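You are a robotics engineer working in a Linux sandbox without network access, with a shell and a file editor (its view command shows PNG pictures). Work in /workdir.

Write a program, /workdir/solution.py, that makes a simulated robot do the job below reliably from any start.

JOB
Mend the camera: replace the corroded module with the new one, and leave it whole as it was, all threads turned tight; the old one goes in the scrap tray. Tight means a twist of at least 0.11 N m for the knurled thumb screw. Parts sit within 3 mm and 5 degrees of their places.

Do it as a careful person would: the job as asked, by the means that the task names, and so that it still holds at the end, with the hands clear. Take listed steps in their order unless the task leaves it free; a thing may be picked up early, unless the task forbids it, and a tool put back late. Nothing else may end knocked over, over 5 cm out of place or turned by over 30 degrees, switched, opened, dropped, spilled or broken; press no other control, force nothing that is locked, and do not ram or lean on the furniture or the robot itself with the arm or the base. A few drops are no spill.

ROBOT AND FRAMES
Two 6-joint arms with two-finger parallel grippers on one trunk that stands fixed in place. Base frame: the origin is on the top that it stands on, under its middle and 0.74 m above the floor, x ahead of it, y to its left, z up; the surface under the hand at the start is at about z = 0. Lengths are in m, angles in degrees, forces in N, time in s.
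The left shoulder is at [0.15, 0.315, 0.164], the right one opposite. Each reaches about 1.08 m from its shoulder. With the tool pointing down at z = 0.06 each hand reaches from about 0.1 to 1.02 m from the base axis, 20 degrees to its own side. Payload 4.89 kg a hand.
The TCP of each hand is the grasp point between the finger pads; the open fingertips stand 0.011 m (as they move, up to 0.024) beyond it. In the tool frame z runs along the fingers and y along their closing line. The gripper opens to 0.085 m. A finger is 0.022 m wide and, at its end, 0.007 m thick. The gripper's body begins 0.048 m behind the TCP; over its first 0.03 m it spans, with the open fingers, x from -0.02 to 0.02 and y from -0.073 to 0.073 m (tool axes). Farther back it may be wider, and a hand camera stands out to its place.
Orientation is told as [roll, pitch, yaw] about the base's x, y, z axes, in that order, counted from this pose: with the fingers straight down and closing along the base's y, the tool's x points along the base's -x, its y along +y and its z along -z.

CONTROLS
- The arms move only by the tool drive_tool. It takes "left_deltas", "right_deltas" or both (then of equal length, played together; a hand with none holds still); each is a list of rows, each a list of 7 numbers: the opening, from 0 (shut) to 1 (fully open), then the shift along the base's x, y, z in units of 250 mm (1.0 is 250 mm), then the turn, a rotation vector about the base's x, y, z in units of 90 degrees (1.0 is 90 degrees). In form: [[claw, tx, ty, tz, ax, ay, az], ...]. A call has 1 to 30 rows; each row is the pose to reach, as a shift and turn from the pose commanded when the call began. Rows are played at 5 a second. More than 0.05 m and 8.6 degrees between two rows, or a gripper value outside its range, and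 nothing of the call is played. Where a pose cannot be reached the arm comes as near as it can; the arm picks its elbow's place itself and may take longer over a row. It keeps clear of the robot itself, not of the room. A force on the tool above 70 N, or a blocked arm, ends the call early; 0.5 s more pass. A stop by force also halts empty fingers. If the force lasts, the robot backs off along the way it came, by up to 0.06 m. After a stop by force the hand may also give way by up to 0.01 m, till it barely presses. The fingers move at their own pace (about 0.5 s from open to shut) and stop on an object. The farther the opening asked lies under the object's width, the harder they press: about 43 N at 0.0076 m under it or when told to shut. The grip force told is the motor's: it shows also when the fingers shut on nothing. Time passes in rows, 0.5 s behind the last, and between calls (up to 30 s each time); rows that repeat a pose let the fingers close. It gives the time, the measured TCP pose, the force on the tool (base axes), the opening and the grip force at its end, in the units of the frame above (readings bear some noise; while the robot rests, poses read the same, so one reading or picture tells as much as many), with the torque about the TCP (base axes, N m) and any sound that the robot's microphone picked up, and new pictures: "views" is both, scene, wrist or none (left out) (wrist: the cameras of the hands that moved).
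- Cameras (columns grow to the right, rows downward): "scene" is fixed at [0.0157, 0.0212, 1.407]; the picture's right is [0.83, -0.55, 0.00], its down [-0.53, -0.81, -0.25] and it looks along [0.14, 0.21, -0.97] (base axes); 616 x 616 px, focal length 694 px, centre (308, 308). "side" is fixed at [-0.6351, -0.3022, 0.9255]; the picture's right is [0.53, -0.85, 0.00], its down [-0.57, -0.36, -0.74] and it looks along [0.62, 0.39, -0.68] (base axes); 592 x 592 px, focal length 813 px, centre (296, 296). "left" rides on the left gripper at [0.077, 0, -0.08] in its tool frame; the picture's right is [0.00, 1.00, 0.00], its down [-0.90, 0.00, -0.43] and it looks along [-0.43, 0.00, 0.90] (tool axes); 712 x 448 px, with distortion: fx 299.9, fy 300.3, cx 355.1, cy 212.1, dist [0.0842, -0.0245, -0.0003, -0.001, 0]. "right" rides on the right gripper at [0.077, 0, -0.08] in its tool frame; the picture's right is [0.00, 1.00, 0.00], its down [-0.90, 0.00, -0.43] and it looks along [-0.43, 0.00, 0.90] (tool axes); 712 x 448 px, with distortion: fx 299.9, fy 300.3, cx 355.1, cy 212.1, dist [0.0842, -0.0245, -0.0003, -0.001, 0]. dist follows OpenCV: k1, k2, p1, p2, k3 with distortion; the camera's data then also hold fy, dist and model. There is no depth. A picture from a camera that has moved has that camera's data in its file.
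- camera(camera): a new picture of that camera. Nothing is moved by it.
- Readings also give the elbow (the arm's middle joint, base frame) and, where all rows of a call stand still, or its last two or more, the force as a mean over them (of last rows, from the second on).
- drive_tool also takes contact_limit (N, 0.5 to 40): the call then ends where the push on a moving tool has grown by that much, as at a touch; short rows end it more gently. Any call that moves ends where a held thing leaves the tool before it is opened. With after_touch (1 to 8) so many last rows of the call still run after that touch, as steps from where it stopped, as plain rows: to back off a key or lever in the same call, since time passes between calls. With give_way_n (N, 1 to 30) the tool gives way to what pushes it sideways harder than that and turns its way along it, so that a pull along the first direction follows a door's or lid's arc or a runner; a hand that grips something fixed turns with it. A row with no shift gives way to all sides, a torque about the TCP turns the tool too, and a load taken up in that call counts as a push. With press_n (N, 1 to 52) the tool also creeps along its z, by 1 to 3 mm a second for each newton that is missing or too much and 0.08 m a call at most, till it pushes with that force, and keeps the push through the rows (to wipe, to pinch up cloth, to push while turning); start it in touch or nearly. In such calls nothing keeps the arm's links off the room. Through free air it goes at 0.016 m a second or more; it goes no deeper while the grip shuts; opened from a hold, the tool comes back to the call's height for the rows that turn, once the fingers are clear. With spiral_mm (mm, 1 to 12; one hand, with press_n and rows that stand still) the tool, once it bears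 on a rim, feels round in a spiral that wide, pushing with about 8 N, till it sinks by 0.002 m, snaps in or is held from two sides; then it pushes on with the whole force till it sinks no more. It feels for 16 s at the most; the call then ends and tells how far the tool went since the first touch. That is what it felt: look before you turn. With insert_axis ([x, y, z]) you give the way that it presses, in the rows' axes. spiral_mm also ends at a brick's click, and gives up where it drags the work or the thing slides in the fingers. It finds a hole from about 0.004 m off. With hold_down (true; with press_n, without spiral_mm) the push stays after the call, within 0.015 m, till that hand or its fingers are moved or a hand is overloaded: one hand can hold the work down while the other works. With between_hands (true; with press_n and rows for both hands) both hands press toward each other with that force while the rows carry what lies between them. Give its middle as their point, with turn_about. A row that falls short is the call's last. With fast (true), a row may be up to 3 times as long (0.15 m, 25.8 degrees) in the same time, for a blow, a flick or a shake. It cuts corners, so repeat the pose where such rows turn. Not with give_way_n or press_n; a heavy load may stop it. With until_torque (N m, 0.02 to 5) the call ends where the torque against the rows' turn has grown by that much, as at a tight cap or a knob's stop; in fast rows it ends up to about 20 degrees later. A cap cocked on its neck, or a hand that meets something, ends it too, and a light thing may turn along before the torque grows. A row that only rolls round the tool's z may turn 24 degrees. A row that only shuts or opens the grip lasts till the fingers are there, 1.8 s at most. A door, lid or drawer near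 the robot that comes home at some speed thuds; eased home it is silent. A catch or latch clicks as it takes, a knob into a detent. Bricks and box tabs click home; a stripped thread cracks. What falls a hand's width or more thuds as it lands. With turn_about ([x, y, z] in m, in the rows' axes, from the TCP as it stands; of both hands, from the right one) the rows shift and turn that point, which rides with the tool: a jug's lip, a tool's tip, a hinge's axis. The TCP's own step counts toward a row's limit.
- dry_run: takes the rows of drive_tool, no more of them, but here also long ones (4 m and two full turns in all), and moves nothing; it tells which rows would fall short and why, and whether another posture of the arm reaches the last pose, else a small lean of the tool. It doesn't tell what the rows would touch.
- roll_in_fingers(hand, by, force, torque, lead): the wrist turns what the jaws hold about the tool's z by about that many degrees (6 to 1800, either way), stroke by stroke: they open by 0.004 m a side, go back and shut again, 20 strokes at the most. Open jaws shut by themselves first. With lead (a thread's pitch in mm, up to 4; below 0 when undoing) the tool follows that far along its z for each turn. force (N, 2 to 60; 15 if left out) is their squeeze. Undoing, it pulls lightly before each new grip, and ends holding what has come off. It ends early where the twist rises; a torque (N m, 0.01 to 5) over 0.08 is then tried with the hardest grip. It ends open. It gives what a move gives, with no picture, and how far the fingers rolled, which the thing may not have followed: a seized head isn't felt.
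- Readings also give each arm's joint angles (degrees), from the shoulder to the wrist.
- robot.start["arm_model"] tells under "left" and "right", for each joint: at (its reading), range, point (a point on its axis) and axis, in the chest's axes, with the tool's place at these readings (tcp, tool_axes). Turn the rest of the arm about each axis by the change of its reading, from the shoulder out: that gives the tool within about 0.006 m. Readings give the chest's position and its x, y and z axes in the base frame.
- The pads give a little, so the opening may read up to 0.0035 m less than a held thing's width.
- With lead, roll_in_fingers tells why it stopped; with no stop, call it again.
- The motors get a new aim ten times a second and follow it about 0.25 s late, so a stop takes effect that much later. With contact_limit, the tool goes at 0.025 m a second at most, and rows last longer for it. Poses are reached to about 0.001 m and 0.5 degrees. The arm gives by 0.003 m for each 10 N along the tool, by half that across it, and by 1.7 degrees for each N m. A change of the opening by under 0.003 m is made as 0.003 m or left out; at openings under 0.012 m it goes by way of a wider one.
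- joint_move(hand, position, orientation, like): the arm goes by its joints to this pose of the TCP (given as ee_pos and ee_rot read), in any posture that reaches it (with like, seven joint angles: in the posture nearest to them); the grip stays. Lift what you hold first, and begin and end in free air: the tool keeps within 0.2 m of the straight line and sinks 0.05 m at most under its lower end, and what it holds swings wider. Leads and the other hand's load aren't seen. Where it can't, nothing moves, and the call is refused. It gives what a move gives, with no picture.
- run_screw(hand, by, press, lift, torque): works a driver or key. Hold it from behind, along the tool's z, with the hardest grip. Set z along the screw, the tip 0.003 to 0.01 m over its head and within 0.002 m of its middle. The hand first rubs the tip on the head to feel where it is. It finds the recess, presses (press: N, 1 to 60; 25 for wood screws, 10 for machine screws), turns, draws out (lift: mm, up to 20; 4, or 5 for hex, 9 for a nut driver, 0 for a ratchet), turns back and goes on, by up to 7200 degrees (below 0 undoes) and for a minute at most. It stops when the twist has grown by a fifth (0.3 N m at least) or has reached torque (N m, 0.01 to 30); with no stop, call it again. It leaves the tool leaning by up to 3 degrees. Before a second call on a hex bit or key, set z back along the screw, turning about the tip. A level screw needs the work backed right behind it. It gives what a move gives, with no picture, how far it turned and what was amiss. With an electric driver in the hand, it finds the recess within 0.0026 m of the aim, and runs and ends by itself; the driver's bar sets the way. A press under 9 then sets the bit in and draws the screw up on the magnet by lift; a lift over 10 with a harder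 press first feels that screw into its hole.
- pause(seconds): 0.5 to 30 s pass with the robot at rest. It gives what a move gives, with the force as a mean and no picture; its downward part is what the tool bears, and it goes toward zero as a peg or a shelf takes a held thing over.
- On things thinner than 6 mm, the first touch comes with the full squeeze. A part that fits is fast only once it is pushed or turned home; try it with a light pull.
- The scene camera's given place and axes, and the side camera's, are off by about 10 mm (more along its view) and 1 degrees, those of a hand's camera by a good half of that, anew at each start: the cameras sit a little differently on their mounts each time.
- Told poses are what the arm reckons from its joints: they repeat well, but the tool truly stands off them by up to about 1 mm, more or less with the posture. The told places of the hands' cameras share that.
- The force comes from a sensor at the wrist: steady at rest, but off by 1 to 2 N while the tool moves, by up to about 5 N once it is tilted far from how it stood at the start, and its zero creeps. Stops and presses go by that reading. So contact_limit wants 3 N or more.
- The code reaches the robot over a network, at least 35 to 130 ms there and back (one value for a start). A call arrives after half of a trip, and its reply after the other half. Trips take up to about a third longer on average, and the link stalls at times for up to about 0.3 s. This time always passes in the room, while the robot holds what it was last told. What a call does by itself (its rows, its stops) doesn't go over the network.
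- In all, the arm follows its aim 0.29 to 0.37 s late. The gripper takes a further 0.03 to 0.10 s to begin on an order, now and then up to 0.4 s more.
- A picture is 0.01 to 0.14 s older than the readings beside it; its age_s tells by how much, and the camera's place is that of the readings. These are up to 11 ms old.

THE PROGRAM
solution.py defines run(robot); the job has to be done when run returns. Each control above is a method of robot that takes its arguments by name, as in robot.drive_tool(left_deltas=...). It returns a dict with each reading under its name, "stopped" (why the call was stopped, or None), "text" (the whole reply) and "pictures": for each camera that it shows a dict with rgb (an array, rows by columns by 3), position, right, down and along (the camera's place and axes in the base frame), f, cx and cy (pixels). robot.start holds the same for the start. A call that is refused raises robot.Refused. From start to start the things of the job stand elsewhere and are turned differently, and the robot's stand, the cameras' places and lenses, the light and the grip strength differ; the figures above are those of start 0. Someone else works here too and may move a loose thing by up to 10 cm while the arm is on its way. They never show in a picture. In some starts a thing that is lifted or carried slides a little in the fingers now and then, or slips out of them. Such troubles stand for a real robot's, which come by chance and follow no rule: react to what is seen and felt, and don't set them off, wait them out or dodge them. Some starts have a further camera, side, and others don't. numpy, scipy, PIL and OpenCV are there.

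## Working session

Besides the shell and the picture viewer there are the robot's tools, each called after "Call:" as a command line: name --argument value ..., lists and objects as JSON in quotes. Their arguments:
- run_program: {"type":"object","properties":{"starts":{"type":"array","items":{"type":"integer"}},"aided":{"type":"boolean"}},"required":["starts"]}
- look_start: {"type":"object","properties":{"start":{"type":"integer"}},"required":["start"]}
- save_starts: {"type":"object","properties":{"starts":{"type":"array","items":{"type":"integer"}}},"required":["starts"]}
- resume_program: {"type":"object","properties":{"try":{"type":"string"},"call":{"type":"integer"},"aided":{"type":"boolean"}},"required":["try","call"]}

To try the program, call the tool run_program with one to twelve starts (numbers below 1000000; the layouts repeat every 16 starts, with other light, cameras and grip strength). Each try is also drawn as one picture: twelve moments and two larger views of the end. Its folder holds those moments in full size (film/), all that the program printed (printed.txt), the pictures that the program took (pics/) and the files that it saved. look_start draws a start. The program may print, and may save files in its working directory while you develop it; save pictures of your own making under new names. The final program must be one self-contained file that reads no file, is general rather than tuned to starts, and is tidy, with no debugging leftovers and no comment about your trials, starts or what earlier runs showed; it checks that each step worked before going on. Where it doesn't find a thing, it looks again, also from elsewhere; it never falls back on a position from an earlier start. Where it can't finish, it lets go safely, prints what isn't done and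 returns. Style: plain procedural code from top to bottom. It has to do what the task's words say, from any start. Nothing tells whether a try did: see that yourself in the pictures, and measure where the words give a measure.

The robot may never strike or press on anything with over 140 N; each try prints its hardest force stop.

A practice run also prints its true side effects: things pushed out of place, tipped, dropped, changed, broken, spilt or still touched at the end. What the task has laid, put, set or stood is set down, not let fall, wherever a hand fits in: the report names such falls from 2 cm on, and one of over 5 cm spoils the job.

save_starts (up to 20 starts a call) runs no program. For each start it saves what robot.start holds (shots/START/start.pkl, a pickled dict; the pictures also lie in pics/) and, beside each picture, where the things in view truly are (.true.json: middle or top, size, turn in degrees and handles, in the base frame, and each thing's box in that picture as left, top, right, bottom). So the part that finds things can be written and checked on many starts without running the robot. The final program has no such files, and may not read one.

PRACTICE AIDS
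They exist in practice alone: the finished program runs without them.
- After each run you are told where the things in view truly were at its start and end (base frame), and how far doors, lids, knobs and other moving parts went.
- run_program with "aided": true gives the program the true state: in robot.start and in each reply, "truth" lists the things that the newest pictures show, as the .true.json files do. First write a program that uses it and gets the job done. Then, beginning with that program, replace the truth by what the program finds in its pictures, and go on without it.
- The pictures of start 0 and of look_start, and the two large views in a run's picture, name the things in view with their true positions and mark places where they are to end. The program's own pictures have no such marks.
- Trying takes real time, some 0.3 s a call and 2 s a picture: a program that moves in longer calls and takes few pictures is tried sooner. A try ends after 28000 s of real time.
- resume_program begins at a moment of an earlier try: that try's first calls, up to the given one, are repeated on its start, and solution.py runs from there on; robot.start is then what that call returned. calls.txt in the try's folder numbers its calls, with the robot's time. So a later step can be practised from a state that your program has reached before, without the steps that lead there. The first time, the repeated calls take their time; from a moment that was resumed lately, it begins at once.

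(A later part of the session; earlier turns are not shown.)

```bash
cd /workdir; sed -n 600,1137p dev/p3.py
```

```text
        for side in (0, 180):
            tool = backed(frame @ pose(yaw=side) @ FINGERS_DOWN, fingertips(width))
            found.append(SimpleNamespace(yaw=yaw, lean=lean, tool=tool, width=width, cost=cost))

    if name in SCREWS:
        for lean, across, along in ((35, 2.2, 4), (45, 1, 5.5), (55, -0.5, 6.7), (70, -3, 9), (90, -5, 9.5),
                                    (110, -3, 9), (135, 1, 12.5), (160, -2, 9.7), (180, 0, 12), (180, 4, 12)):
            for yaw in range(0, 360, 15):
                add(yaw, across / 1000, along / 1000, lean, HEAD, (lean > 55) + (across > 3) + (lean != 45) / 2)
        return found
    if name in ROUND_GRIPS:
        width, height = ROUND_GRIPS[name]
        for yaw in range(0, 360, 15):
            crosswise = 1.5 * abs(np.sin(np.radians(yaw))) * (name == 'cover')  # the camera would see little of it
            add(yaw, 0, height + 0.003 * (yaw >= 180), 0, width, 2 * (yaw >= 180) + crosswise)
            for lean in (20,) if name == 'cover' else (20, 45, 135):
                sine = np.sin(np.radians(lean))
                along = height + 0.011 * sine if lean < 90 else {'shroud': 0.004, 'ring': 0}[name]
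                add(yaw, -0.007 * sine, along, lean, width, 3)
        return found
    for yaw in range(0, 360, 90):
        for lean in (0, 7, 14, 35, 40, 45, 50, 55, 65, 75, 90, 105, 120, 135):
            across = np.interp(lean, (0, 15, 30, 45, 60, 90, 135), (0, -4, -4, -5, -7, -9, -5)) / 1000
            along = np.interp(lean, (0, 30, 45, 60, 90, 135), (-8, -4.5, -2.5, -1, -5, -6)) / 1000
            add(yaw, across, along, lean, 0.030, min(lean / 7, 1.5) if lean < 15 else 0.7 + abs(lean - 45) / 100)
        add(yaw, 0, -0.004, 0, 0.030, 3)
    for yaw in range(0, 360, 15):
        for lean in (30, 45, 60, 75, 90):
            sine = np.sin(np.radians(lean))
            add(yaw, -0.004 * sine, 0.0045 + 0.011 * sine, lean, 0.013, 1.4)
        add(yaw, -0.005, 0, 90, 0.042, 2.2, twist=90)
    return found


GRIPS = {name: grips(name) for name in SEATS}


def open_for(width):
    return width + (0.016 if width > 0.045 else 0.011)


def raised(name, T):
    """The part at T, lifted to where it is carried."""
    return nudged(T, max(CARRY - corners_of(name, T)[:, 2].min(), 0.01) * UP)


def lift_of(name, T):
    """The shift by which a part at T is lifted. It leads away from the foot of an arm that stands close by."""
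    away = min(((T[:3, 3] - base) * (1, 1, 0) for base in S.base.values()), key=norm)
    return (raised(name, T) - T)[:3, 3] + away * max(0.155 / norm(away) - 1, 0) * (T[2, 3] < 0.03)


def steady(name, T):
    """True if a part at T sits in its seat, or rests flat on the table."""
    return close(T, seat(name), 0.003, 181) and T[2, 2] > 0.999 or close(T, levelled(name, T), 0.001, 1)


def way_options(name, start, goals, to_seat):
    """Options for taking a part from start, from above, to one of the goals (cost, pose)."""
    options, lift = [], lift_of(name, start)
    goals = [(cost, goal, raised(name, goal)) for cost, goal in goals]
    for grip in GRIPS[name]:
        tool, cant = start @ grip.tool, abs((start @ grip.tool)[2, 1])
        if tool[2, 2] > -0.4 or cant > {HEAD: 0.14, 0.030: 0.6}.get(grip.width, 0.95):
            continue
        if to_seat and grip.lean > (55 if name in SCREWS else 15):
            continue
        cant += 3 * sum(close(tool, failed, 0.012, 20) for failed in S.bad_grips)
        wide, load = open_for(grip.width), carried(name, inv(grip.tool))
        taking = [(tool, wide, ()), (backed(tool, HOVER), wide, ()), (nudged(tool, lift), grip.width, load)]
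        taking += [(nudged(tool, share * lift), grip.width, ()) for share in (0.2, 0.45) if lift[:2].any()]
        spin = pose(yaw=-grip.yaw if name in SCREWS else 0)
        for cost, goal, above in goals:
            end = goal @ spin @ grip.tool
            leaving = [(end, grip.width + 0.008, ()), (above @ spin @ grip.tool, grip.width, load),
                       (backed(end, HOVER), grip.width + 0.008, ())]
            if to_seat and name in MODULES:
                leaving.append((nudged(end, -0.016 * UP), None, ()))
            low_camera = -2 * min(tool[2, 0], end[2, 0], 0) * (name in SCREWS)
            if end[2, 2] < -0.4:
                options.append((cost + grip.cost + cant + low_camera, taking + leaving, (grip, goal @ spin)))
    return options


def seat_goals(name):
    turns = [0] if name == 'cover' else range(0, 360, 15 if name in SCREWS else 30 if name in ROUND else 180)
    return [(0.5 * (turn > 0) * (name in ROUND_GRIPS), seat(name) @ pose(yaw=turn)) for turn in turns]


def tray_goals(start):
    """The old module set on the tray's floor the way it stands or lies now."""
    middle = S.things['tray'][:3, 3] + 0.004 * UP
    return [(0, T) for T in resting('old module', start, middle, range(0, 360, 30))]


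def free_places(name, T, turns):
    """Goals (cost, pose) on bare table for a part that is now at T."""
    bare = cv2.distanceTransform((S.map > 0).reshape(MAP_SIDE, -1).astype(np.uint8), cv2.DIST_L2, 5) * MAP_CELL
    cells = np.arange(MAP_SIDE ** 2).reshape(MAP_SIDE, -1)[::4, ::4].ravel()
    points = map_points()[cells[bare.ravel()[cells] > 0.03]]
    room = surroundings(S.hand, (name, 'table', 'unseen'))
    shunned = [(apply(S.things['board'], (x, 0, 0)), 0.11) for x in (-0.12, 0.12)]
    shunned += [(S.things[key][:3, 3], reach) for key, reach in (('new module', 0.2), ('tray', 0.15))
                if key in S.things and key != name and not seated(key)]
    shunned += [(S.base[hand] * (1, 1, 0), 0.26) for hand in SIDES] + [(place, 0.1) for place in S.bad_places]
    costs = 8 * norm(points - T[:3, 3], axis=1)
    for centre, reach in shunned:
        costs += 40 * np.maximum(reach - norm(points - centre, axis=1), 0)
    goals = []
    for shape in resting(name, T, STILL, turns):
        outline = corners_of(name, shape)[::5 if name in ROUND_GRIPS else 3] * (1, 1, 0)
        on_map = (points[:, None] + outline - S.map_centre).reshape(-1, 3) / MAP_CELL + MAP_SIDE // 2
        index = np.clip(np.round(on_map).astype(int), 0, MAP_SIDE - 1)
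        spare = bare[index[:, 0], index[:, 1]].reshape(len(points), -1).min(1)
        total = costs + (60 * np.maximum(0.06 - spare, 0) if name in MODULES else 40 * np.maximum(0.03 - spare, 0))
        taken = []
        for k in np.argsort(total):
            balls = np.c_[points[k] + outline + 0.01 * UP, np.zeros(len(outline))]
            if spare[k] > 0.012 and all(norm(points[k] - place) > 0.05 for place in taken) \
                    and distances(room, np.vstack([balls, [*points[k], 0]])).min() > 0.018:
                taken.append(points[k])
                goals.append((total[k], nudged(shape, points[k])))
                if len(taken) == 6:
                    break
    return sorted(goals, key=lambda goal: goal[0])


def stages(name, rest, goals, to_seat, hands):
    """Goals on the table, in this attitude, from which one of the hands can go on to one of these goals."""
    onward = ((cost + choose(way_options(name, stage, goals, to_seat), (name,), hands, 1)[2], stage)
              for cost, stage in free_places(name, rest, range(0, 360, 30)))
    return list(islice((stage for stage in onward if stage[0] < np.inf), 24))


def ways(name, where):
    """Ways to move a part on, the better first: the hands, their goals, and whether that is 'where' or a 'stage'.

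    A part goes into its seat with the fingers pointing down, and onto the table upright. Where it can't from the
    way it lies, the goal is a stage from which it can, or failing that, one from which it can be stood up.
    A screw is held aslant, and lies on the table. One that stands on its head is set down so that it tips over.
    """
    start = S.things[name]
    upright = pose(start[:3, 3], yaw_of(start))
    lying = start if start[2, 2] > -0.7 else start @ pose(pitch=90)
    if name in SCREWS:
        upright = lying = upright @ pose(pitch=-90)
    if name in SCREWS and start[2, 2] < -0.7:
        yield S.hands, [(cost, nudged(goal @ pose(pitch=-30), 0.009 * UP))
                        for cost, goal in free_places(name, lying, range(0, 360, 30))], 'stage'
    if where == 'seat':
        for hand in S.hands:
            if steady(name, start):
                yield [hand], seat_goals(name), where
            last_stages = stages(name, upright, seat_goals(name), True, [hand])
            yield [hand], last_stages, 'stage'
            first_stages = stages(name, lying, last_stages, False, [hand])
            yield [hand], first_stages, 'stage'
            beside_board = nudged(upright, (seat(name) - start)[:3, 3])
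            yield [other(hand)], last_stages + stages(name, beside_board, seat_goals(name), True, [hand]), 'stage'
            yield [other(hand)], first_stages, 'stage'
        return
    turns = (0, 45, -45, 90, -90) if min(start[2, 2], upright[2, 2]) > 0.9 else range(0, 360, 30)
    goals = tray_goals(start) if where == 'tray' else free_places(name, upright, turns)
    yield S.hands, goals, where
    yield S.hands, stages(name, upright if where == 'tray' else lying, goals, False, S.hands), 'stage'


def plan(name, where):
    """The hand, the grip, the goal and its kind for the next move of a part, or None."""
    for hands, goals, target in ways(name, where):
        hand, found, _ = choose(way_options(name, S.things[name], goals, target == 'seat'), (name,), hands)
        if found:
            return (hand, *found, target)
    return None


def rake_options(name):
    """Options for pinching a part anyhow, and for drawing it a little way along the table."""
    start, options = S.things[name], []
    for yaw in range(0, 360, 15):
        corners = corners_of(name, pose(yaw=-yaw) @ start)
        (x, y, z), (_, width, _) = (corners.min(0) + corners.max(0)) / 2, np.ptp(corners, axis=0)
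        draw = apply(pose(yaw=yaw), (0.05, 0, 0.003))
        for lean, short, side in product((0, 25, 45, 60), (0, 0.005, 0.01), (0, 180)) if width < 0.07 else ():
            tips = (x + short - lean / 9000, y, max(corners[:, 2].min() + 0.003 + lean / 6000, z - 0.006))
            tool = backed(pose(yaw=yaw) @ pose(tips, pitch=lean) @ pose(yaw=side) @ FINGERS_DOWN, fingertips(width))
            wide, load = open_for(width), carried(name, inv(tool) @ start)
            checks = [(tool, wide, ()), (backed(tool, HOVER), wide, ()), (nudged(tool, draw), wide, load),
                      (backed(nudged(tool, draw), HOVER), wide, ())]
            if not any(close(tool, failed, 0.012, 20) for failed in S.bad_grips):
                options.append((150 * short, checks, (tool, wide, draw)))
    return options


def rake(name):
    """Draw a part out of a corner in which no proper grip fits."""
    hand, found, _ = choose(rake_options(name), (name,))
    if found is None or seated(name) or not S.rakes_left:
        raise Trouble('there is no room to move the %s' % name)
    tool, wide, draw = found
    S.rakes_left -= 1
    S.bad_grips.append(tool)
    take_over(hand)
    go(backed(tool, HOVER), wide)
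    lose(name)
    straight(tool, 0.004, contact_limit=6)
    set_fingers(0)
    shift_by(draw, 0.004, contact_limit=10)
    S.last_seen[name] = nudged(S.last_seen[name], (measured(hand) - tool)[:3, 3])
    set_fingers(wide)
    draw_back()


def pick(name, grip):
    """Take a part from the pose above it, and lift it."""
    start, from_seat = S.things[name], seated(name)
    tool, plugged = start @ grip.tool, name in MODULES and from_seat
    lose(name)
    S.bad_grips.append(tool)
    straight(backed(tool, 0.022))
    if not straight(tool, 0.003, contact_limit=6) and not close(measured(S.hand), tool, 0.003, 3):
        raise Trouble('the fingers came down on something at the %s' % name)
    set_fingers(max(grip.width - 0.009, 0))
    if abs(opening() - grip.width) > 0.003:
        raise Trouble('the fingers missed the %s' % name)
    S.bad_grips.pop()
    in_tool = inv(measured(S.hand)) @ start
    in_tool[1, 3] = inv(grip.tool)[1, 3]
    if name in MODULES:
        in_tool[:3, :3] = grip.tool[:3, :3].T
    S.held = SimpleNamespace(name=name, width=opening(), in_tool=in_tool, from_seat=from_seat)
    if name in SCREWS and from_seat:
        S.undone[name] = THREAD - 360  # till it has proved to be free
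    lift, limit = lift_of(name, start), {} if plugged else {'contact_limit': 12}
    if not shift_by((0.026 if plugged else 0.016) * lift / lift[2], 0.002, **limit) or force()[2] < -12:
        straight(tool, 0.004)
        S.held, S.things[name] = None, start
        raise Trouble('the %s is stuck' % name)
    if name in SCREWS:
        S.undone[name] = THREAD
    if not straight(nudged(tool, lift)):
        raise Trouble('the hand was held up while lifting the %s' % name)


def check_hold(view, finely):
    """See how the held part sits in the fingers. Go by that if it has slid, or if it is wanted finely.

    A part that comes from its seat is known to sit true, and so shows how far the camera errs.
    """
    held = S.held
    if held.name not in ROUND_GRIPS:
        return
    back = backdrop(view, (held.name,))
    back.known = ~back.hidden
    back.view = SimpleNamespace(**{**vars(view), 'told': inv(measured(S.hand)) @ view.told})
    free = (0, 1, 2, 4, 5) if held.name == 'cover' else (0, 1, 2, 4)
    fits = [refine([back], MODELS[held.name], held.in_tool, free)]
    for out, pitch in ((0, 0), (0, 10), (0, -10), (-0.006, 0), (0.006, 0), (0.012, 0), (0.018, 0)):
        slid = nudged(held.in_tool, (0, 0, out), (0, pitch, 0))
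        fits.append(refine([back], MODELS[held.name], slid, free, reaches=(12, 6, 3, 2)))
    T, share = max(fits, key=lambda fit: fit[1] - 0.05 * (not close(fit[0], held.in_tool, 0.003, 4)))
    if share < 0.7:
        return
    if held.from_seat and close(T, held.in_tool, 0.003, 2.5):
        S.camera_errs[S.hand, held.name] = difference(T, held.in_tool)
    T = nudged(T, *S.camera_errs.get((S.hand, held.name), (STILL, STILL)))
    T[1, 3] = held.in_tool[1, 3]
    if finely or not close(T, held.in_tool, 0.003, 4):
        held.in_tool = T


def carry_to(goals):
    """Carry the held part to above the best of these goals (cost, pose). Gives that goal."""
    held = S.held
    grip, load = inv(held.in_tool), carried(held.name, held.in_tool)
    options = [(cost, [(nudged(goal @ grip, 0.005 * UP), held.width + 0.008, ()),
                       (raised(held.name, goal) @ grip, held.width, load)], goal) for cost, goal in goals]
    goal = choose(options, hands=[S.hand])[1]
    if goal is None:
        raise Trouble('there is no room to put down the %s as it is held' % held.name)
    go(raised(held.name, goal) @ grip)
    return goal


def height_over(goal):
    return held_pose()[2, 3] - goal[2, 3]


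def let_go():
    held, S.last_seen[S.held.name] = S.held, held_pose()
    S.held = None
    set_fingers(held.width + 0.008)


def draw_back():
    straight(backed(S.aim[S.hand], HOVER))


def lower(goal, free_above):
    """Lower the held part toward the goal till it bears on something. Gives its height over the goal."""
    if height_over(goal) < free_above or shift_by((free_above - height_over(goal)) * UP, 0.005, contact_limit=6):
        shift_by(-(height_over(goal) + 0.008) * UP, 0.002, contact_limit=4)
    return height_over(goal)


def set_down(goal):
    """Lower the held part onto the table or into the tray, and let go."""
    name = S.held.name
    if lower(goal, 0.018) > 0.018:
        S.bad_places.append(goal[:3, 3])
        raise Trouble('something is in the way under the %s' % name)
    let_go()
    draw_back()
    T = nudged(goal, (S.last_seen[name] - goal)[:3, 3] * (1, 1, 0))
    S.things[name] = levelled(name, T) if name in SCREWS else T


def ease_in(goal, free_above, idle):
    """Lower the held part as far as it goes with a light push, giving way where it is pushed aside."""
    height = lower(goal, free_above)
    for _ in range(4):
        if height < 0.002:
            break
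        aside = (force() - idle) * (1, 1, 0)
        shift_by(aside * min(GIVE, 0.001 / max(norm(aside), 0.1)) * (norm(aside) > 1.5))
        shift_by(-(height + 0.003) * UP, 0.002, contact_limit=8)
        before, height = height, height_over(goal)
        if before - height < 0.0007:
            break
    return height


def plug_in(goal, idle):
    """Push the held module down step by step, giving way sideways, and ease off. Gives its height over the goal."""
    for _ in range(30):
        load, height = force() - idle, height_over(goal)
        if height < -0.002 or load[2] > (29 if S.snapped else 31 if height > 0.0048 else 45):
            break
        shift_by(load * (1, 1, 0) * GIVE / 3 - 0.0013 * UP)
    height = height_over(goal)
    shift_by(max((force() - idle)[2] - 4, 0) * GIVE * UP)
    return height


def is_fast(goal, idle):
    """Try the held module with a light pull."""
    for _ in range(8):
        pull = (idle - force())[2]
        if height_over(goal) > 0.0025:
            break
        if pull > 2.5:
            return True
        shift_by((min(pull + 15, 4) - pull) * GIVE * UP)
    return False


def press_cover():
    """Press the cover home with the open fingertips. True if they find it flat on the base."""
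    for push in (8, 16):
        shift_by(-0.014 * UP, 0.001, contact_limit=push)
        if apply(measured(S.hand), (0, 0, fingertips(opening())))[2] < SEATS['cover'] + 0.008 + 0.002:
            return True
    return False


def put_in(goal):
    """Lower the held part into its seat, trying round about if it catches, and let go."""
    name, aim, idle = S.held.name, S.aim[S.hand], force()
    S.snapped, mouth = False, 0.007 if name in SCREWS else 0.002
    for k, peck in enumerate(1.5 * PECKS[:7] if name in MODULES else PECKS):
        if k:
            shift_by(0.003 * UP)
            straight(nudged(aim, peck + (S.aim[S.hand] - aim)[2, 3] * UP))
        height = ease_in(goal, 0.1 if k else 0.022 if name in ('ring', *SCREWS) else 0.015, idle)
        if name in MODULES and height < 0.0075:
            height = plug_in(goal, idle)
        if height < mouth:
            break
    if height > mouth or (name in MODULES and not (S.snapped and is_fast(goal, idle))):
        if name in MODULES:  # its plug, which is hard to see, may stand crosswise
            S.held.in_tool = S.held.in_tool @ pose(yaw=90)
        raise Trouble('the %s does not go into its place' % name)
    let_go()
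    if name == 'cover' and not press_cover():
        raise Trouble('the cover does not lie flat on the base')
    draw_back()
    S.things[name] = goal


def in_tray():
    """True if the old module lies in the tray."""
    corners = corners_of('old module', inv(S.things['tray']) @ S.things['old module'])
    return (np.abs(corners[:, :2]) < (0.066, 0.051)).all() and corners[:, 2].min() < 0.01


def shift_part(name, grip, goal, target):
    """Take the part from the pose above it, bring it to the goal, and see that it is there."""
    pick(name, grip)
    if target == 'seat' and name == 'cover':
        check_hold(photo(), True)
    carry_to([(0, goal)])
    view, before = photo(), held_pose()
    check_hold(view, target == 'seat' and name in ROUND)
    if target == 'tray':
        if not sight('tray', view):
            lose('tray')
            raise Trouble('the tray is not where it was')
        if norm((S.things['tray'] - goal)[:2, 3]) > 0.01:
            goal = carry_to(tray_goals(goal))
    if not close(before, held_pose(), 0.0002, 0.2):
        carry_to([(0, goal)])
    (put_in if target == 'seat' else set_down)(goal)
    back = backdrop(photo(), (name,))
    back.known = ~back.hidden
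    like, T = fitted(name, back, S.things[name], 0.002)
    if like < SURE - 0.1 or not close(T, S.things[name], 0.004 if target == 'seat' else 0.01, 15):
        lose(name)
        if not examine(name, T[:3, 3]):
            S.things[name] = S.last_seen[name]


def bring(name, where):
    """Bring a part to its 'seat', into the 'tray' or onto the 'table'."""
    for _ in range(8):
        if where == 'tray':
            look_again('tray')
        if not seated(name):
            look_again(name)
        if where == 'tray' and in_tray():
            return
        if where == 'seat' and name in SCREWS and seated(name):
            return
        if name in SCREWS and seated(name) and S.undone[name] < THREAD:
            undo_screw(name)
        move = plan(name, where)
        if move is None:
            rake(name)
            continue
        hand, grip, goal, target = move
        known = hand in S.mount
        take_over(hand)
        if not known:
            continue
        start = S.things[name]
        go(backed(start @ grip.tool, HOVER), open_for(grip.width))
        if steady(name, start) and not seated(name):
            if not sight(name, photo()):
                lose(name)
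            if name not in S.things or not close(start, S.things[name], 0.008, 10):
                continue
        shift_part(name, grip, goal, target)
        if target == where and (seated(name) if where == 'seat' else where == 'table' or in_tray()):
            return
    raise Trouble('the %s could not be brought to the %s' % (name, where))


def recover():
    """After a mishap: lay down what the hand holds, and lift the hand clear."""
    for _ in range(3):
        try:
            if S.held:
                name, T = S.held.name, held_pose()
                shift_by((raised(name, T) - T)[2, 3] * UP)
                check_hold(photo(), False)
                rests = [T, S.last_seen[name]]
                if name in SCREWS:
                    rests = [pose(pitch=-90) @ pose(yaw=90 - np.degrees(np.arctan2(*S.held.in_tool[1, 1::-1])) + side)
                             for side in (0, 180)]
                goals = [goal for rest in rests
                         for goal in free_places(name, nudged(rest, (T - rest)[:3, 3]), range(0, 360, 30))]
                set_down(carry_to(goals))
        except Trouble as trouble:
            print('Mishap:', trouble)
    if S.held:
        name, S.last_seen[S.held.name], S.held = S.held.name, held_pose(), None
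        shift_by(-(corners_of(name, S.last_seen[name])[:, 2].min() + 0.01) * UP, 0.004, contact_limit=4)
    set_fingers(min(max(opening() + 0.008, S.width[S.hand]), OPEN))
    shift_by(max(0.15 - S.aim[S.hand][2, 3], 0) * UP)


# ---------------------------------------------------------------- the job

def begin(robot):
    S.robot, S.reply, S.random = robot, robot.start, np.random.default_rng(0)

    # The arms: where they stand, what they were last told, where they have been and where they wait.
    chest = np.array(S.reply['chest axes']).T
    S.base = {hand: S.reply['chest position'] + chest @ S.reply['arm_model'][hand]['point'][0] for hand in SIDES}
    S.aim, S.width = {hand: measured(hand) for hand in SIDES}, {hand: OPEN for hand in SIDES}
    S.trail, S.parked = {hand: [] for hand in SIDES}, {}
    S.hand, S.held = 'left', None

    # The things: where they are or were last, and by how many degrees each screw is undone.
    S.things, S.last_seen, S.undone = {'stand': np.eye(4)}, {}, {name: 0 for name in SCREWS}

    # What each hand has found out about its camera, and where it saw and felt the board.
    S.mount, S.camera_errs, S.boards, S.felt = {}, {}, {}, {}

    # What has gone wrong, and whether a plug has been heard to snap in.
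    S.bad_places, S.bad_grips, S.snapped = [], [], False
    S.first_views = [view_of(picture, camera) for camera, picture in S.reply['pictures'].items()]


def attempt(action, *arguments):
    """Do a step, with a few more tries after a mishap."""
    S.caution, S.rakes_left, S.dead_ends = 0, 4, {hand: [] for hand in SIDES}
    for _ in range(8):
        try:
            return action(*arguments)
        except (Trouble, ValueError, cv2.error) as trouble:
            print('Mishap:', trouble)
            recover()
    raise Trouble('a step keeps failing')


def job():
    """The steps, each as its name, a function and that function's arguments."""
    steps = [('find the camera', find_bench)]
    steps += [('find the %s' % name, look_again, name) for name in ('new module', 'tray')]
    steps += [('take off the %s' % name, bring, name, 'table') for name in (*SCREWS, 'cover', 'shroud', 'ring')]
    steps += [('scrap the old module', bring, 'old module', 'tray')]
    steps += [('fit the %s' % name, bring, name, 'seat') for name in ('new module', 'ring', 'shroud', 'cover', *SCREWS)]
    steps += [('tighten the %s' % name, tighten_screw, name) for name in reversed(SCREWS)]
    steps += [('see that the old module is still in the tray', bring, 'old module', 'tray')]
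    return steps


def run(robot):
    begin(robot)
    steps = job()
    while steps:
        try:
            attempt(*steps[0][1:])
        except Trouble as trouble:
            print('Stopped: %s. Not done: %s.' % (trouble, '; '.join(step[0] for step in steps)))
            return
        print('Done:', steps.pop(0)[0])
    print('The camera is mended.')
```

```bash
cd /workdir; cat dev/p2.py
```

```text
# ---------------------------------------------------------------- seeing

# Ranges of brightness, blueness and greenness (logarithms), counted from the table's colour.
RANGES = {'table': ((-1.3, 0.7), (-0.15, 0.3), (-0.15, 0.15)),
          'wood': ((-1.3, 1.2), (-1.4, -0.52), (-0.1, 0.4)),
          'white': ((-0.3, 3), (-0.58, -0.17), (-0.16, 0.16)),
          'cream': ((-1.5, 3), (-0.8, -0.3), (0.04, 0.3)),
          'dark': ((-4, -0.2), (-0.6, -0.17), (-0.2, 0.2)),
          'metal': ((-4, 3), (-0.55, -0.11), (-0.2, 0.2)),
          'green': ((-4, 3), (-0.7, 0.3), (0.17, 4)),
          'red': ((-4, 3), (-4, -0.5), (-4, -0.3)),
          'rust': ((-4, 1), (-4, -0.5), (-0.3, 0.4)),
          'hollow': None, 'any': None, None: None}
COLOURS = list(RANGES)
TABLE, UNKNOWN = COLOURS.index('table'), COLOURS.index(None)
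FLAT, UPRIGHT, FREE = (0, 1, 5), (0, 1, 2, 5), (0, 1, 2, 3, 4, 5)
MAP_SIDE, MAP_CELL = 241, 0.005


def view_of(picture, camera):
    """A picture without its distortion, with how well each pixel suits each colour."""
    K = np.array([[picture['f'], 0, picture['cx']], [0, picture.get('fy', picture['f']), picture['cy']], [0, 0, 1]])
    height, width = picture['rgb'].shape[:2]
    u, v = cv2.initUndistortRectifyMap(K, np.array(picture.get('dist', np.zeros(5)), float), None, K,
                                       (width, height), cv2.CV_32FC1)
    told = np.eye(4)
    told[:3, :3] = Rotation.from_matrix(np.c_[picture['right'], picture['down'], picture['along']]).as_matrix()
    told[:3, 3] = picture['position']
    arms = [arm_balls(hand, joints_now(hand), S.reply[hand + '_gripper_width']) for hand in SIDES]
    view = SimpleNamespace(camera=camera, told=told, K=K, arms=np.vstack(arms[0] + arms[1]),
                           rgb=cv2.remap(picture['rgb'].astype(np.float32), u, v, cv2.INTER_LINEAR),
                           blank=(u < 1) | (v < 1) | (u > width - 2) | (v > height - 2))
    traits = traits_of(view)
    view.suits = np.zeros((len(COLOURS), height, width), np.float16)
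    for k, colour in enumerate(COLOURS[:-3]):
        inside = [np.minimum(trait - low, high - trait) for trait, (low, high) in zip(traits, RANGES[colour])]
        view.suits[k] = np.clip(0.5 + np.minimum.reduce(inside) / 0.08, 0, 1)
    view.suits[COLOURS.index('hollow')] = view.suits[[COLOURS.index('dark'), COLOURS.index('green')]].max(0)
    view.suits[COLOURS.index('any')] = 1 - view.suits[TABLE]
    return view


def traits_of(view):
    """Each pixel's brightness, blueness and greenness, counted from those of the table, the bluest large area."""
    red, green, blue = cv2.split(np.log(cv2.GaussianBlur(view.rgb, (0, 0), 0.7) + 8))
    traits = np.array([(red + green + blue) / 3, blue - red, 2 * green - red - blue])
    samples = traits[:, (expected(view)[0] == TABLE) & (traits[0] > 3.6)]
    normal = np.array([4.7, 0.3, 0])
    if samples.shape[1] > 3000:
        normal[1] = np.percentile(samples[1], 85, method='nearest')
        for _ in range(2):
            normal = np.median(samples[:, np.abs(samples[1] - normal[1]) < 0.13], axis=1)
    traits -= normal[:, None, None]
    traits[1] -= np.clip((-0.7 - traits[0]) / 0.6, 0, 1) * np.maximum(traits[1] + 0.3, 0)  # near black counts as grey
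    return traits


def eye(view):
    return view.told @ S.mount.get(view.camera, np.eye(4))


def pixels(view, points):
    """The pixels of points that are given in the camera's frame."""
    return (points / points[:, 2:]) @ view.K[:2].T


def at_height(view, pixel, z):
    camera = eye(view)
    ray = camera[:3, :3] @ inv(view.K) @ (*pixel, 1)
    return camera[:3, 3] + ray * (z - camera[2, 3]) / min(ray[2], -1e-3)


def hull(view, points):
    return cv2.convexHull(pixels(view, points).astype(np.float32))[:, 0]


def top_face(metal, T):
    """The corners of the face that points up, or None for a lying roller. Upright faces of metal mirror the table."""
    if metal.corner and abs(T[2, 2]) < 0.7:
        return None
    return metal.points[np.argsort(apply(T, metal.points)[:, 2])[len(metal.points) // 2:]]


def paint(view, solids, T, margin=None):
    """Which solid shows at each pixel (-1: none), and the part of the picture that this covers."""
    to_camera = inv(eye(view)) @ T
    height, outlines = inv(to_camera)[2, 3], []
    for k in sorted(range(len(solids)), key=lambda k: -abs(solids[k].place[2, 3] - height)):
        points = apply(to_camera, solids[k].points)
        ahead = points[:, 2] > 0.02
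        if not ahead.all():
            a, b = points[ahead][:, None], points[~ahead][None]
            cuts = a + (b - a) * (a[..., 2:] - 0.02) / (a[..., 2:] - b[..., 2:])
            points = np.vstack([points[ahead], cuts.reshape(-1, 3)])
        if solids[k].colour == 'metal' and ahead.all():
            top = top_face(solids[k], T)
            if top is None:
                near_end = min(np.split(points, 2), key=lambda end: norm(end.mean(0)))
                outlines += [(k, hull(view, points)), (len(solids), hull(view, near_end))]
            else:
                outlines += [(len(solids), hull(view, points)), (k, hull(view, apply(to_camera, top)))]
        elif len(points):
            outlines.append((k, hull(view, points)))
    low, high = np.zeros(2, int), np.array(view.blank.shape[::-1])
    if margin is not None and outlines:
        corners = np.vstack([outline for _, outline in outlines])
        low = np.clip(corners.min(0) - margin, 0, high - 1).astype(int)
        high = np.clip(corners.max(0) + margin + 1, low + 1, high).astype(int)
    shown = np.full((high - low)[::-1], -1, np.int16)
    for k, outline in outlines:
        cv2.fillConvexPoly(shown, np.round((outline - low) * 16).astype(np.int32), k, shift=4)
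    return shown, (slice(low[1], high[1]), slice(low[0], high[0]))


def colours_of(solids):
    return np.array([COLOURS.index(s.colour) for s in solids] + [UNKNOWN])


def expected(view, skip=()):
    """The colour that each pixel should have without the skipped things, and where the arms hide them."""
    colour = np.full(view.blank.shape, UNKNOWN if 'table' in S.things else TABLE)
    names = [name for name in S.things if name not in (*skip, 'wall', 'unseen')]
    for name in sorted(names, key=lambda name: corners_of(name, S.things[name])[:, 2].max() - 0.02 * (name in MODULES)):
        shown, _ = paint(view, MODELS[name], S.things[name])
        colour = np.where(shown < 0, colour, colours_of(MODELS[name])[shown])
    hidden = view.blank.astype(np.uint8)
    centres = apply(inv(eye(view)), view.arms[:, :3])
    for centre, radius in zip(centres, view.arms[:, 3] + 0.002):
        if centre[2] > 1.3 * radius + 0.01:
            middle = tuple(int(x) for x in pixels(view, centre[None])[0])
            cv2.circle(hidden, middle, int(view.K[0, 0] * radius * norm(centre) / centre[2] ** 2) + 1, 1, -1)
    if S.held and S.held.name not in skip:
        shown, _ = paint(view, MODELS[S.held.name], measured(S.hand) @ S.held.in_tool)
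        hidden |= cv2.dilate((shown >= 0).astype(np.uint8), np.ones((9, 9)))
    return np.where(hidden > 0, UNKNOWN, colour), hidden > 0


def backdrop(view, skip=()):
    """What the picture should show without the skipped things, and how well it does."""
    colour, hidden = expected(view, skip)
    known = colour != UNKNOWN
    usual = np.take_along_axis(view.suits, colour[None], 0)[0].astype(np.float32)
    return SimpleNamespace(view=view, colour=colour, hidden=hidden, known=known, usual=usual,
                           strange=(1 - usual) * known)


def gain(back, solids, T):
    """How many more pixels are explained with the thing at T than without it."""
    shown, box = paint(back.view, solids, T, 0)
    step = 1 + int(np.sqrt(shown.size) / 110)
    box = tuple(slice(side.start, side.stop, step) for side in box)
    colour = colours_of(solids)[shown[::step, ::step]]
    own = np.take_along_axis(back.view.suits[(slice(None), *box)], colour[None], 0)[0]
    return ((own - back.usual[box]) * (back.known[box] & (colour != UNKNOWN))).sum() * step ** 2


def likeness(back, solids, T):
    """Near 1 where the thing shows at T in its colours, with nothing unexplained around it."""
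    shown, box = paint(back.view, solids, T, 12)
    colour, covered = colours_of(solids)[shown], (shown >= 0).astype(np.uint8)
    seen, whole = (colour != UNKNOWN) & back.known[box], (colour != UNKNOWN).sum()
    if seen.sum() < np.clip(0.3 * whole, 30, 4000):
        return 0
    own = np.take_along_axis(back.view.suits[(slice(None), *box)], colour[None], 0)[0]
    around = cv2.distanceTransform(1 - covered, cv2.DIST_L2, 3)
    around = (around > 1.5) & (around < np.clip(0.15 * np.sqrt(covered.sum()), 4, 12)) & back.known[box]
    corners = pixels(back.view, apply(inv(eye(back.view)) @ T, np.vstack([s.points for s in solids])))
    in_sight = ((corners > 0) & (corners < back.known.shape[::-1])).all(1).mean() * seen.sum() / whole
    spill = back.strange[box][around].sum() / (around.sum() + 1)
    return (own[seen].astype(float).mean() - spill) * min(0.4 + in_sight, 1)


def stirred(T, free, amounts):
    """T, changed in its free directions: shifts in m, turns in radians."""
    change = np.zeros(6)
    change[list(free)] = amounts
    return nudged(T, change[:3], np.degrees(change[3:]))


def climb(backs, solids, T, free, step, rounds=4):
    """The pose near T that explains the most, sought in steps that get smaller."""
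    size = max(np.abs(s.points).max() for s in solids)
    best = sum(gain(back, solids, T) for back in backs)
    for _ in range(rounds):
        moves = np.diag([step if axis < 3 else min(step / size, 0.3) for axis in free])
        for _ in range(12):
            before = best
            for move in (*moves, *-moves):
                trial = stirred(T, free, move)
                value = sum(gain(back, solids, trial) for back in backs)
                if value > best:
                    best, T = value, trial
            if best == before:
                break
        step /= 2
    return best, T


def edge_marks(back, solids, T, reach):
    """Points on the thing's edges, with the pixel, the normal and the strength of the edge seen near each."""
    view, to_camera = back.view, inv(eye(back.view)) @ T
    shown, _ = paint(view, solids, T)
    points, normals, owners = [], [], []
    for k, s in enumerate(solids):
        top = top_face(s, T) if s.colour == 'metal' else None
        edge = s.edge if top is None else top
        if edge is not None and apply(to_camera, edge)[:, 2].min() > 0.02:
            flat = pixels(view, apply(to_camera, edge))
            order = cv2.convexHull(flat.astype(np.float32), returnPoints=False)[:, 0]
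            for a, b in zip(order, np.roll(order, -1)):
                run = flat[b] - flat[a]
                for share in np.arange(S.random.uniform(0, 3), min(norm(run), 2000), 3) / norm(run):
                    points.append(edge[a] + share * (edge[b] - edge[a]))
                    normals.append(np.array([run[1], -run[0]]) / norm(run))
                    owners.append(k)
    points, normals = np.reshape(points, (-1, 3)), np.reshape(normals, (-1, 2))
    flat = pixels(view, apply(to_camera, points))
    size = np.array(shown.shape[::-1])
    inner, outer = (np.clip(np.round(flat + k * normals), 0, size - 1).astype(int).T[::-1] for k in (-1.5, reach))
    keep = (shown[tuple(inner)] == owners) & ~back.hidden[tuple(inner)] & ~back.hidden[tuple(outer)]
    keep &= ((flat > reach + 2) & (flat < size - reach - 3)).all(1)
    points, normals, flat = points[keep], normals[keep], flat[keep]
    if not keep.any():
        return points, flat, normals, np.zeros(0)
    offsets = np.arange(-reach - 1, reach + 1.1, 0.5)
    line = flat[:, None] + offsets[:, None] * normals[:, None]
    profile = sum(cv2.remap(view.rgb, (line + k * normals[:, None, ::-1] * (1, -1)).astype(np.float32), None,
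                            cv2.INTER_CUBIC) for k in (-1, 0, 1)) / 3
    slope = norm(profile[:, 2:] - profile[:, :-2], axis=2)
    peak = 1 + (slope * np.exp(-0.5 * (offsets[1:-1] / reach) ** 2))[:, 1:-1].argmax(1)
    left, top, right = (slope[np.arange(len(peak)), peak + k] for k in (-1, 0, 1))
    offset = offsets[1 + peak] + np.clip(0.25 * (right - left) / np.maximum(2 * top - left - right, 1e-3), -0.5, 0.5)
    return points, flat + offset[:, None] * normals, normals, np.clip(top / 10 - 0.3, 0, 1)


def refine(backs, solids, T, free, guesses=None, reaches=(4, 2.5, 2)):
    """Fit the thing's edges; gives its pose and the share of them that fit.

    With guesses, one rough pose for each picture, the camera's seat on its mount is fitted too.
    """
    camera, share = backs[0].view.camera, 0
    for turn, reach in enumerate(reaches):
        starts = guesses if guesses and turn == 0 else [T] * len(backs)
        marks = [edge_marks(back, solids, start, reach) for back, start in zip(backs, starts)]
        strengths = np.concatenate([mark[3] for mark in marks])
        if strengths.sum() < 12:
            return T, 0
        mount = S.mount.get(camera, np.eye(4))

        def misses(x):
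            thing = stirred(T, free, x[:len(free)])
            fixed = stirred(mount, FREE, x[len(free):]) if guesses else mount
            return np.concatenate([
                ((pixels(back.view, apply(inv(back.view.told @ fixed) @ thing, points)) - flat) * normals).sum(1)
                for back, (points, flat, normals, _) in zip(backs, marks)])

        x = np.zeros(len(free) + (6 if guesses else 0))
        for scale in (30, 2, 0.6) if guesses else (1.5, 0.6):
            x = least_squares(lambda x: np.r_[misses(x) * strengths, 20 * x], x, loss='cauchy', f_scale=scale,
                              x_scale=0.001, max_nfev=25).x
        share = (strengths * (np.abs(misses(x)) < 1.2)).sum() / len(strengths)
        T = stirred(T, free, x[:len(free)])
        if guesses:
            S.mount[camera] = stirred(mount, FREE, x[len(free):])
    return T, share


def middle_of(solids):
    """The middle of what shows of a thing."""
    shown = [s for s in solids if s.colour]
    return np.average([s.place[:3, 3] for s in shown], 0, [np.sort(s.half)[1:].prod() for s in shown])


def detect(back, solids, rests, most=4):
    """Where a thing may rest on the table in one of these attitudes, as (likeness, pose), the likeliest first."""
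    view = back.view
    own = view.suits[[k for k in colours_of(solids) if k != UNKNOWN]].max(0)
    mask = cv2.morphologyEx((own * back.strange > 0.5).astype(np.uint8), cv2.MORPH_CLOSE, np.ones((3, 3)))
    _, _, stats, middles = cv2.connectedComponentsWithStats(cv2.morphologyEx(mask, cv2.MORPH_OPEN, np.ones((3, 3))))
    seeds = []
    for area, middle in zip(stats[1:, cv2.CC_STAT_AREA], middles[1:]):
        starts = []
        for rest in rests:
            centre = apply(rest, middle_of(solids))
            place = at_height(view, middle, centre[2])
            starts.append(nudged(rest, (place - centre) * (1, 1, 0)))
        whole = (paint(view, solids, starts[0], 0)[0] >= 0).sum()
        if norm(place[:2]) < 1.2 and whole > 60 and 0.12 < area / whole < 4:
            values = [gain(back, solids, T) for T in starts]
            seeds.append((max(values) / whole, [starts[k] for k in np.argsort(values)[::-1][:5]]))
    step, found = 0.2 * max(np.abs(s.points).max() for s in solids), []
    for _, starts in sorted(seeds, key=lambda seed: -seed[0])[:most]:
        _, T = max((climb([back], solids, T, FLAT, step, 2) for T in starts), key=lambda result: result[0])
        _, T = climb([back], solids, T, FLAT, step / 2, 5)
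        found.append((likeness(back, solids, T), T))
    return sorted(found, key=lambda entry: -entry[0])


def gathered(backs, solids, point, most=3):
    """The places near this point where the pictures agree on something unexplained in the thing's colours."""
    steps = np.arange(-0.12, 0.121, 0.006)
    grid = np.stack(np.meshgrid(point[0] + steps, point[1] + steps, np.arange(0.005, 0.09, 0.008)), -1).reshape(-1, 3)
    size, votes = np.median(np.ptp(np.vstack([s.points for s in solids]), axis=0)), np.zeros(len(grid))
    for back in backs:
        own = back.view.suits[[k for k in colours_of(solids) if k != UNKNOWN]].max(0) * (1 - back.usual) * back.known
        camera = inv(eye(back.view))
        blur = 0.35 * size * back.view.K[0, 0] / apply(camera, point)[2]
        own = cv2.GaussianBlur(own.astype(np.float32), (0, 0), blur)
        spots = np.clip(np.round(pixels(back.view, apply(camera, grid))), 0, np.array(own.shape[::-1]) - 1).astype(int)
        votes += np.sqrt(own[spots[:, 1], spots[:, 0]])
    places = []
    while len(places) < most and votes.max() > 0.25 * len(backs):
        places.append(grid[votes.argmax()])
        votes[norm(grid - places[-1], axis=1) < 0.8 * size] = 0
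    return places


def fit_freely(backs, solids, starts, free):
    """The pose that explains the pictures best, from the best of these starts, and how surely (0 to 1)."""
    starts = sorted(starts, key=lambda T: -sum(gain(back, solids, T) for back in backs))[:6]
    found = []
    for _, T in sorted((climb(backs, solids, T, free, 0.006, 2) for T in starts), key=lambda result: -result[0])[:3]:
        _, T = climb(backs, solids, T, free, 0.002, 2)
        found.append(judged(backs, solids, T, free))
    return max(found, key=lambda entry: entry[0])


def judged(backs, solids, T, free=FREE):
    """How surely the thing is near T, and its pose. Bare metal has to fit both by its colour and by its edges."""
    T, share = refine(backs, solids, T, free, reaches=(6, 3, 2))
    like = np.median([likeness(back, solids, T) for back in backs])
    if solids[0].colour == 'metal':
        return min(like, share + 0.1), T
    return (like + share) / 2 if any(s.edge is not None for s in solids) else like, T


def map_points():
    """The cells of the map of the table, which is centred under the robot."""
    steps = (np.arange(MAP_SIDE) - MAP_SIDE // 2) * MAP_CELL
    x, y = np.meshgrid(steps, steps, indexing='ij')
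    return np.c_[x.ravel(), y.ravel(), np.zeros(x.size)] + S.map_centre


def update_map(back):
    """Note which cells of the table this picture shows bare (1) or covered by something unknown (-1)."""
    points = apply(inv(eye(back.view)), map_points())
    flat = np.round(pixels(back.view, points)).astype(int)
    cells = np.flatnonzero((points[:, 2] > 0.05) & ((flat >= 0) & (flat < back.known.shape[::-1])).all(1))
    spots = flat[cells, 1], flat[cells, 0]
    table = cv2.erode((back.colour == TABLE).astype(np.uint8), np.ones((9, 9)))[spots] > 0
    S.map[cells[table]] = np.where(cv2.blur(back.usual, (3, 3))[spots][table] > 0.4, 1, -1)
```

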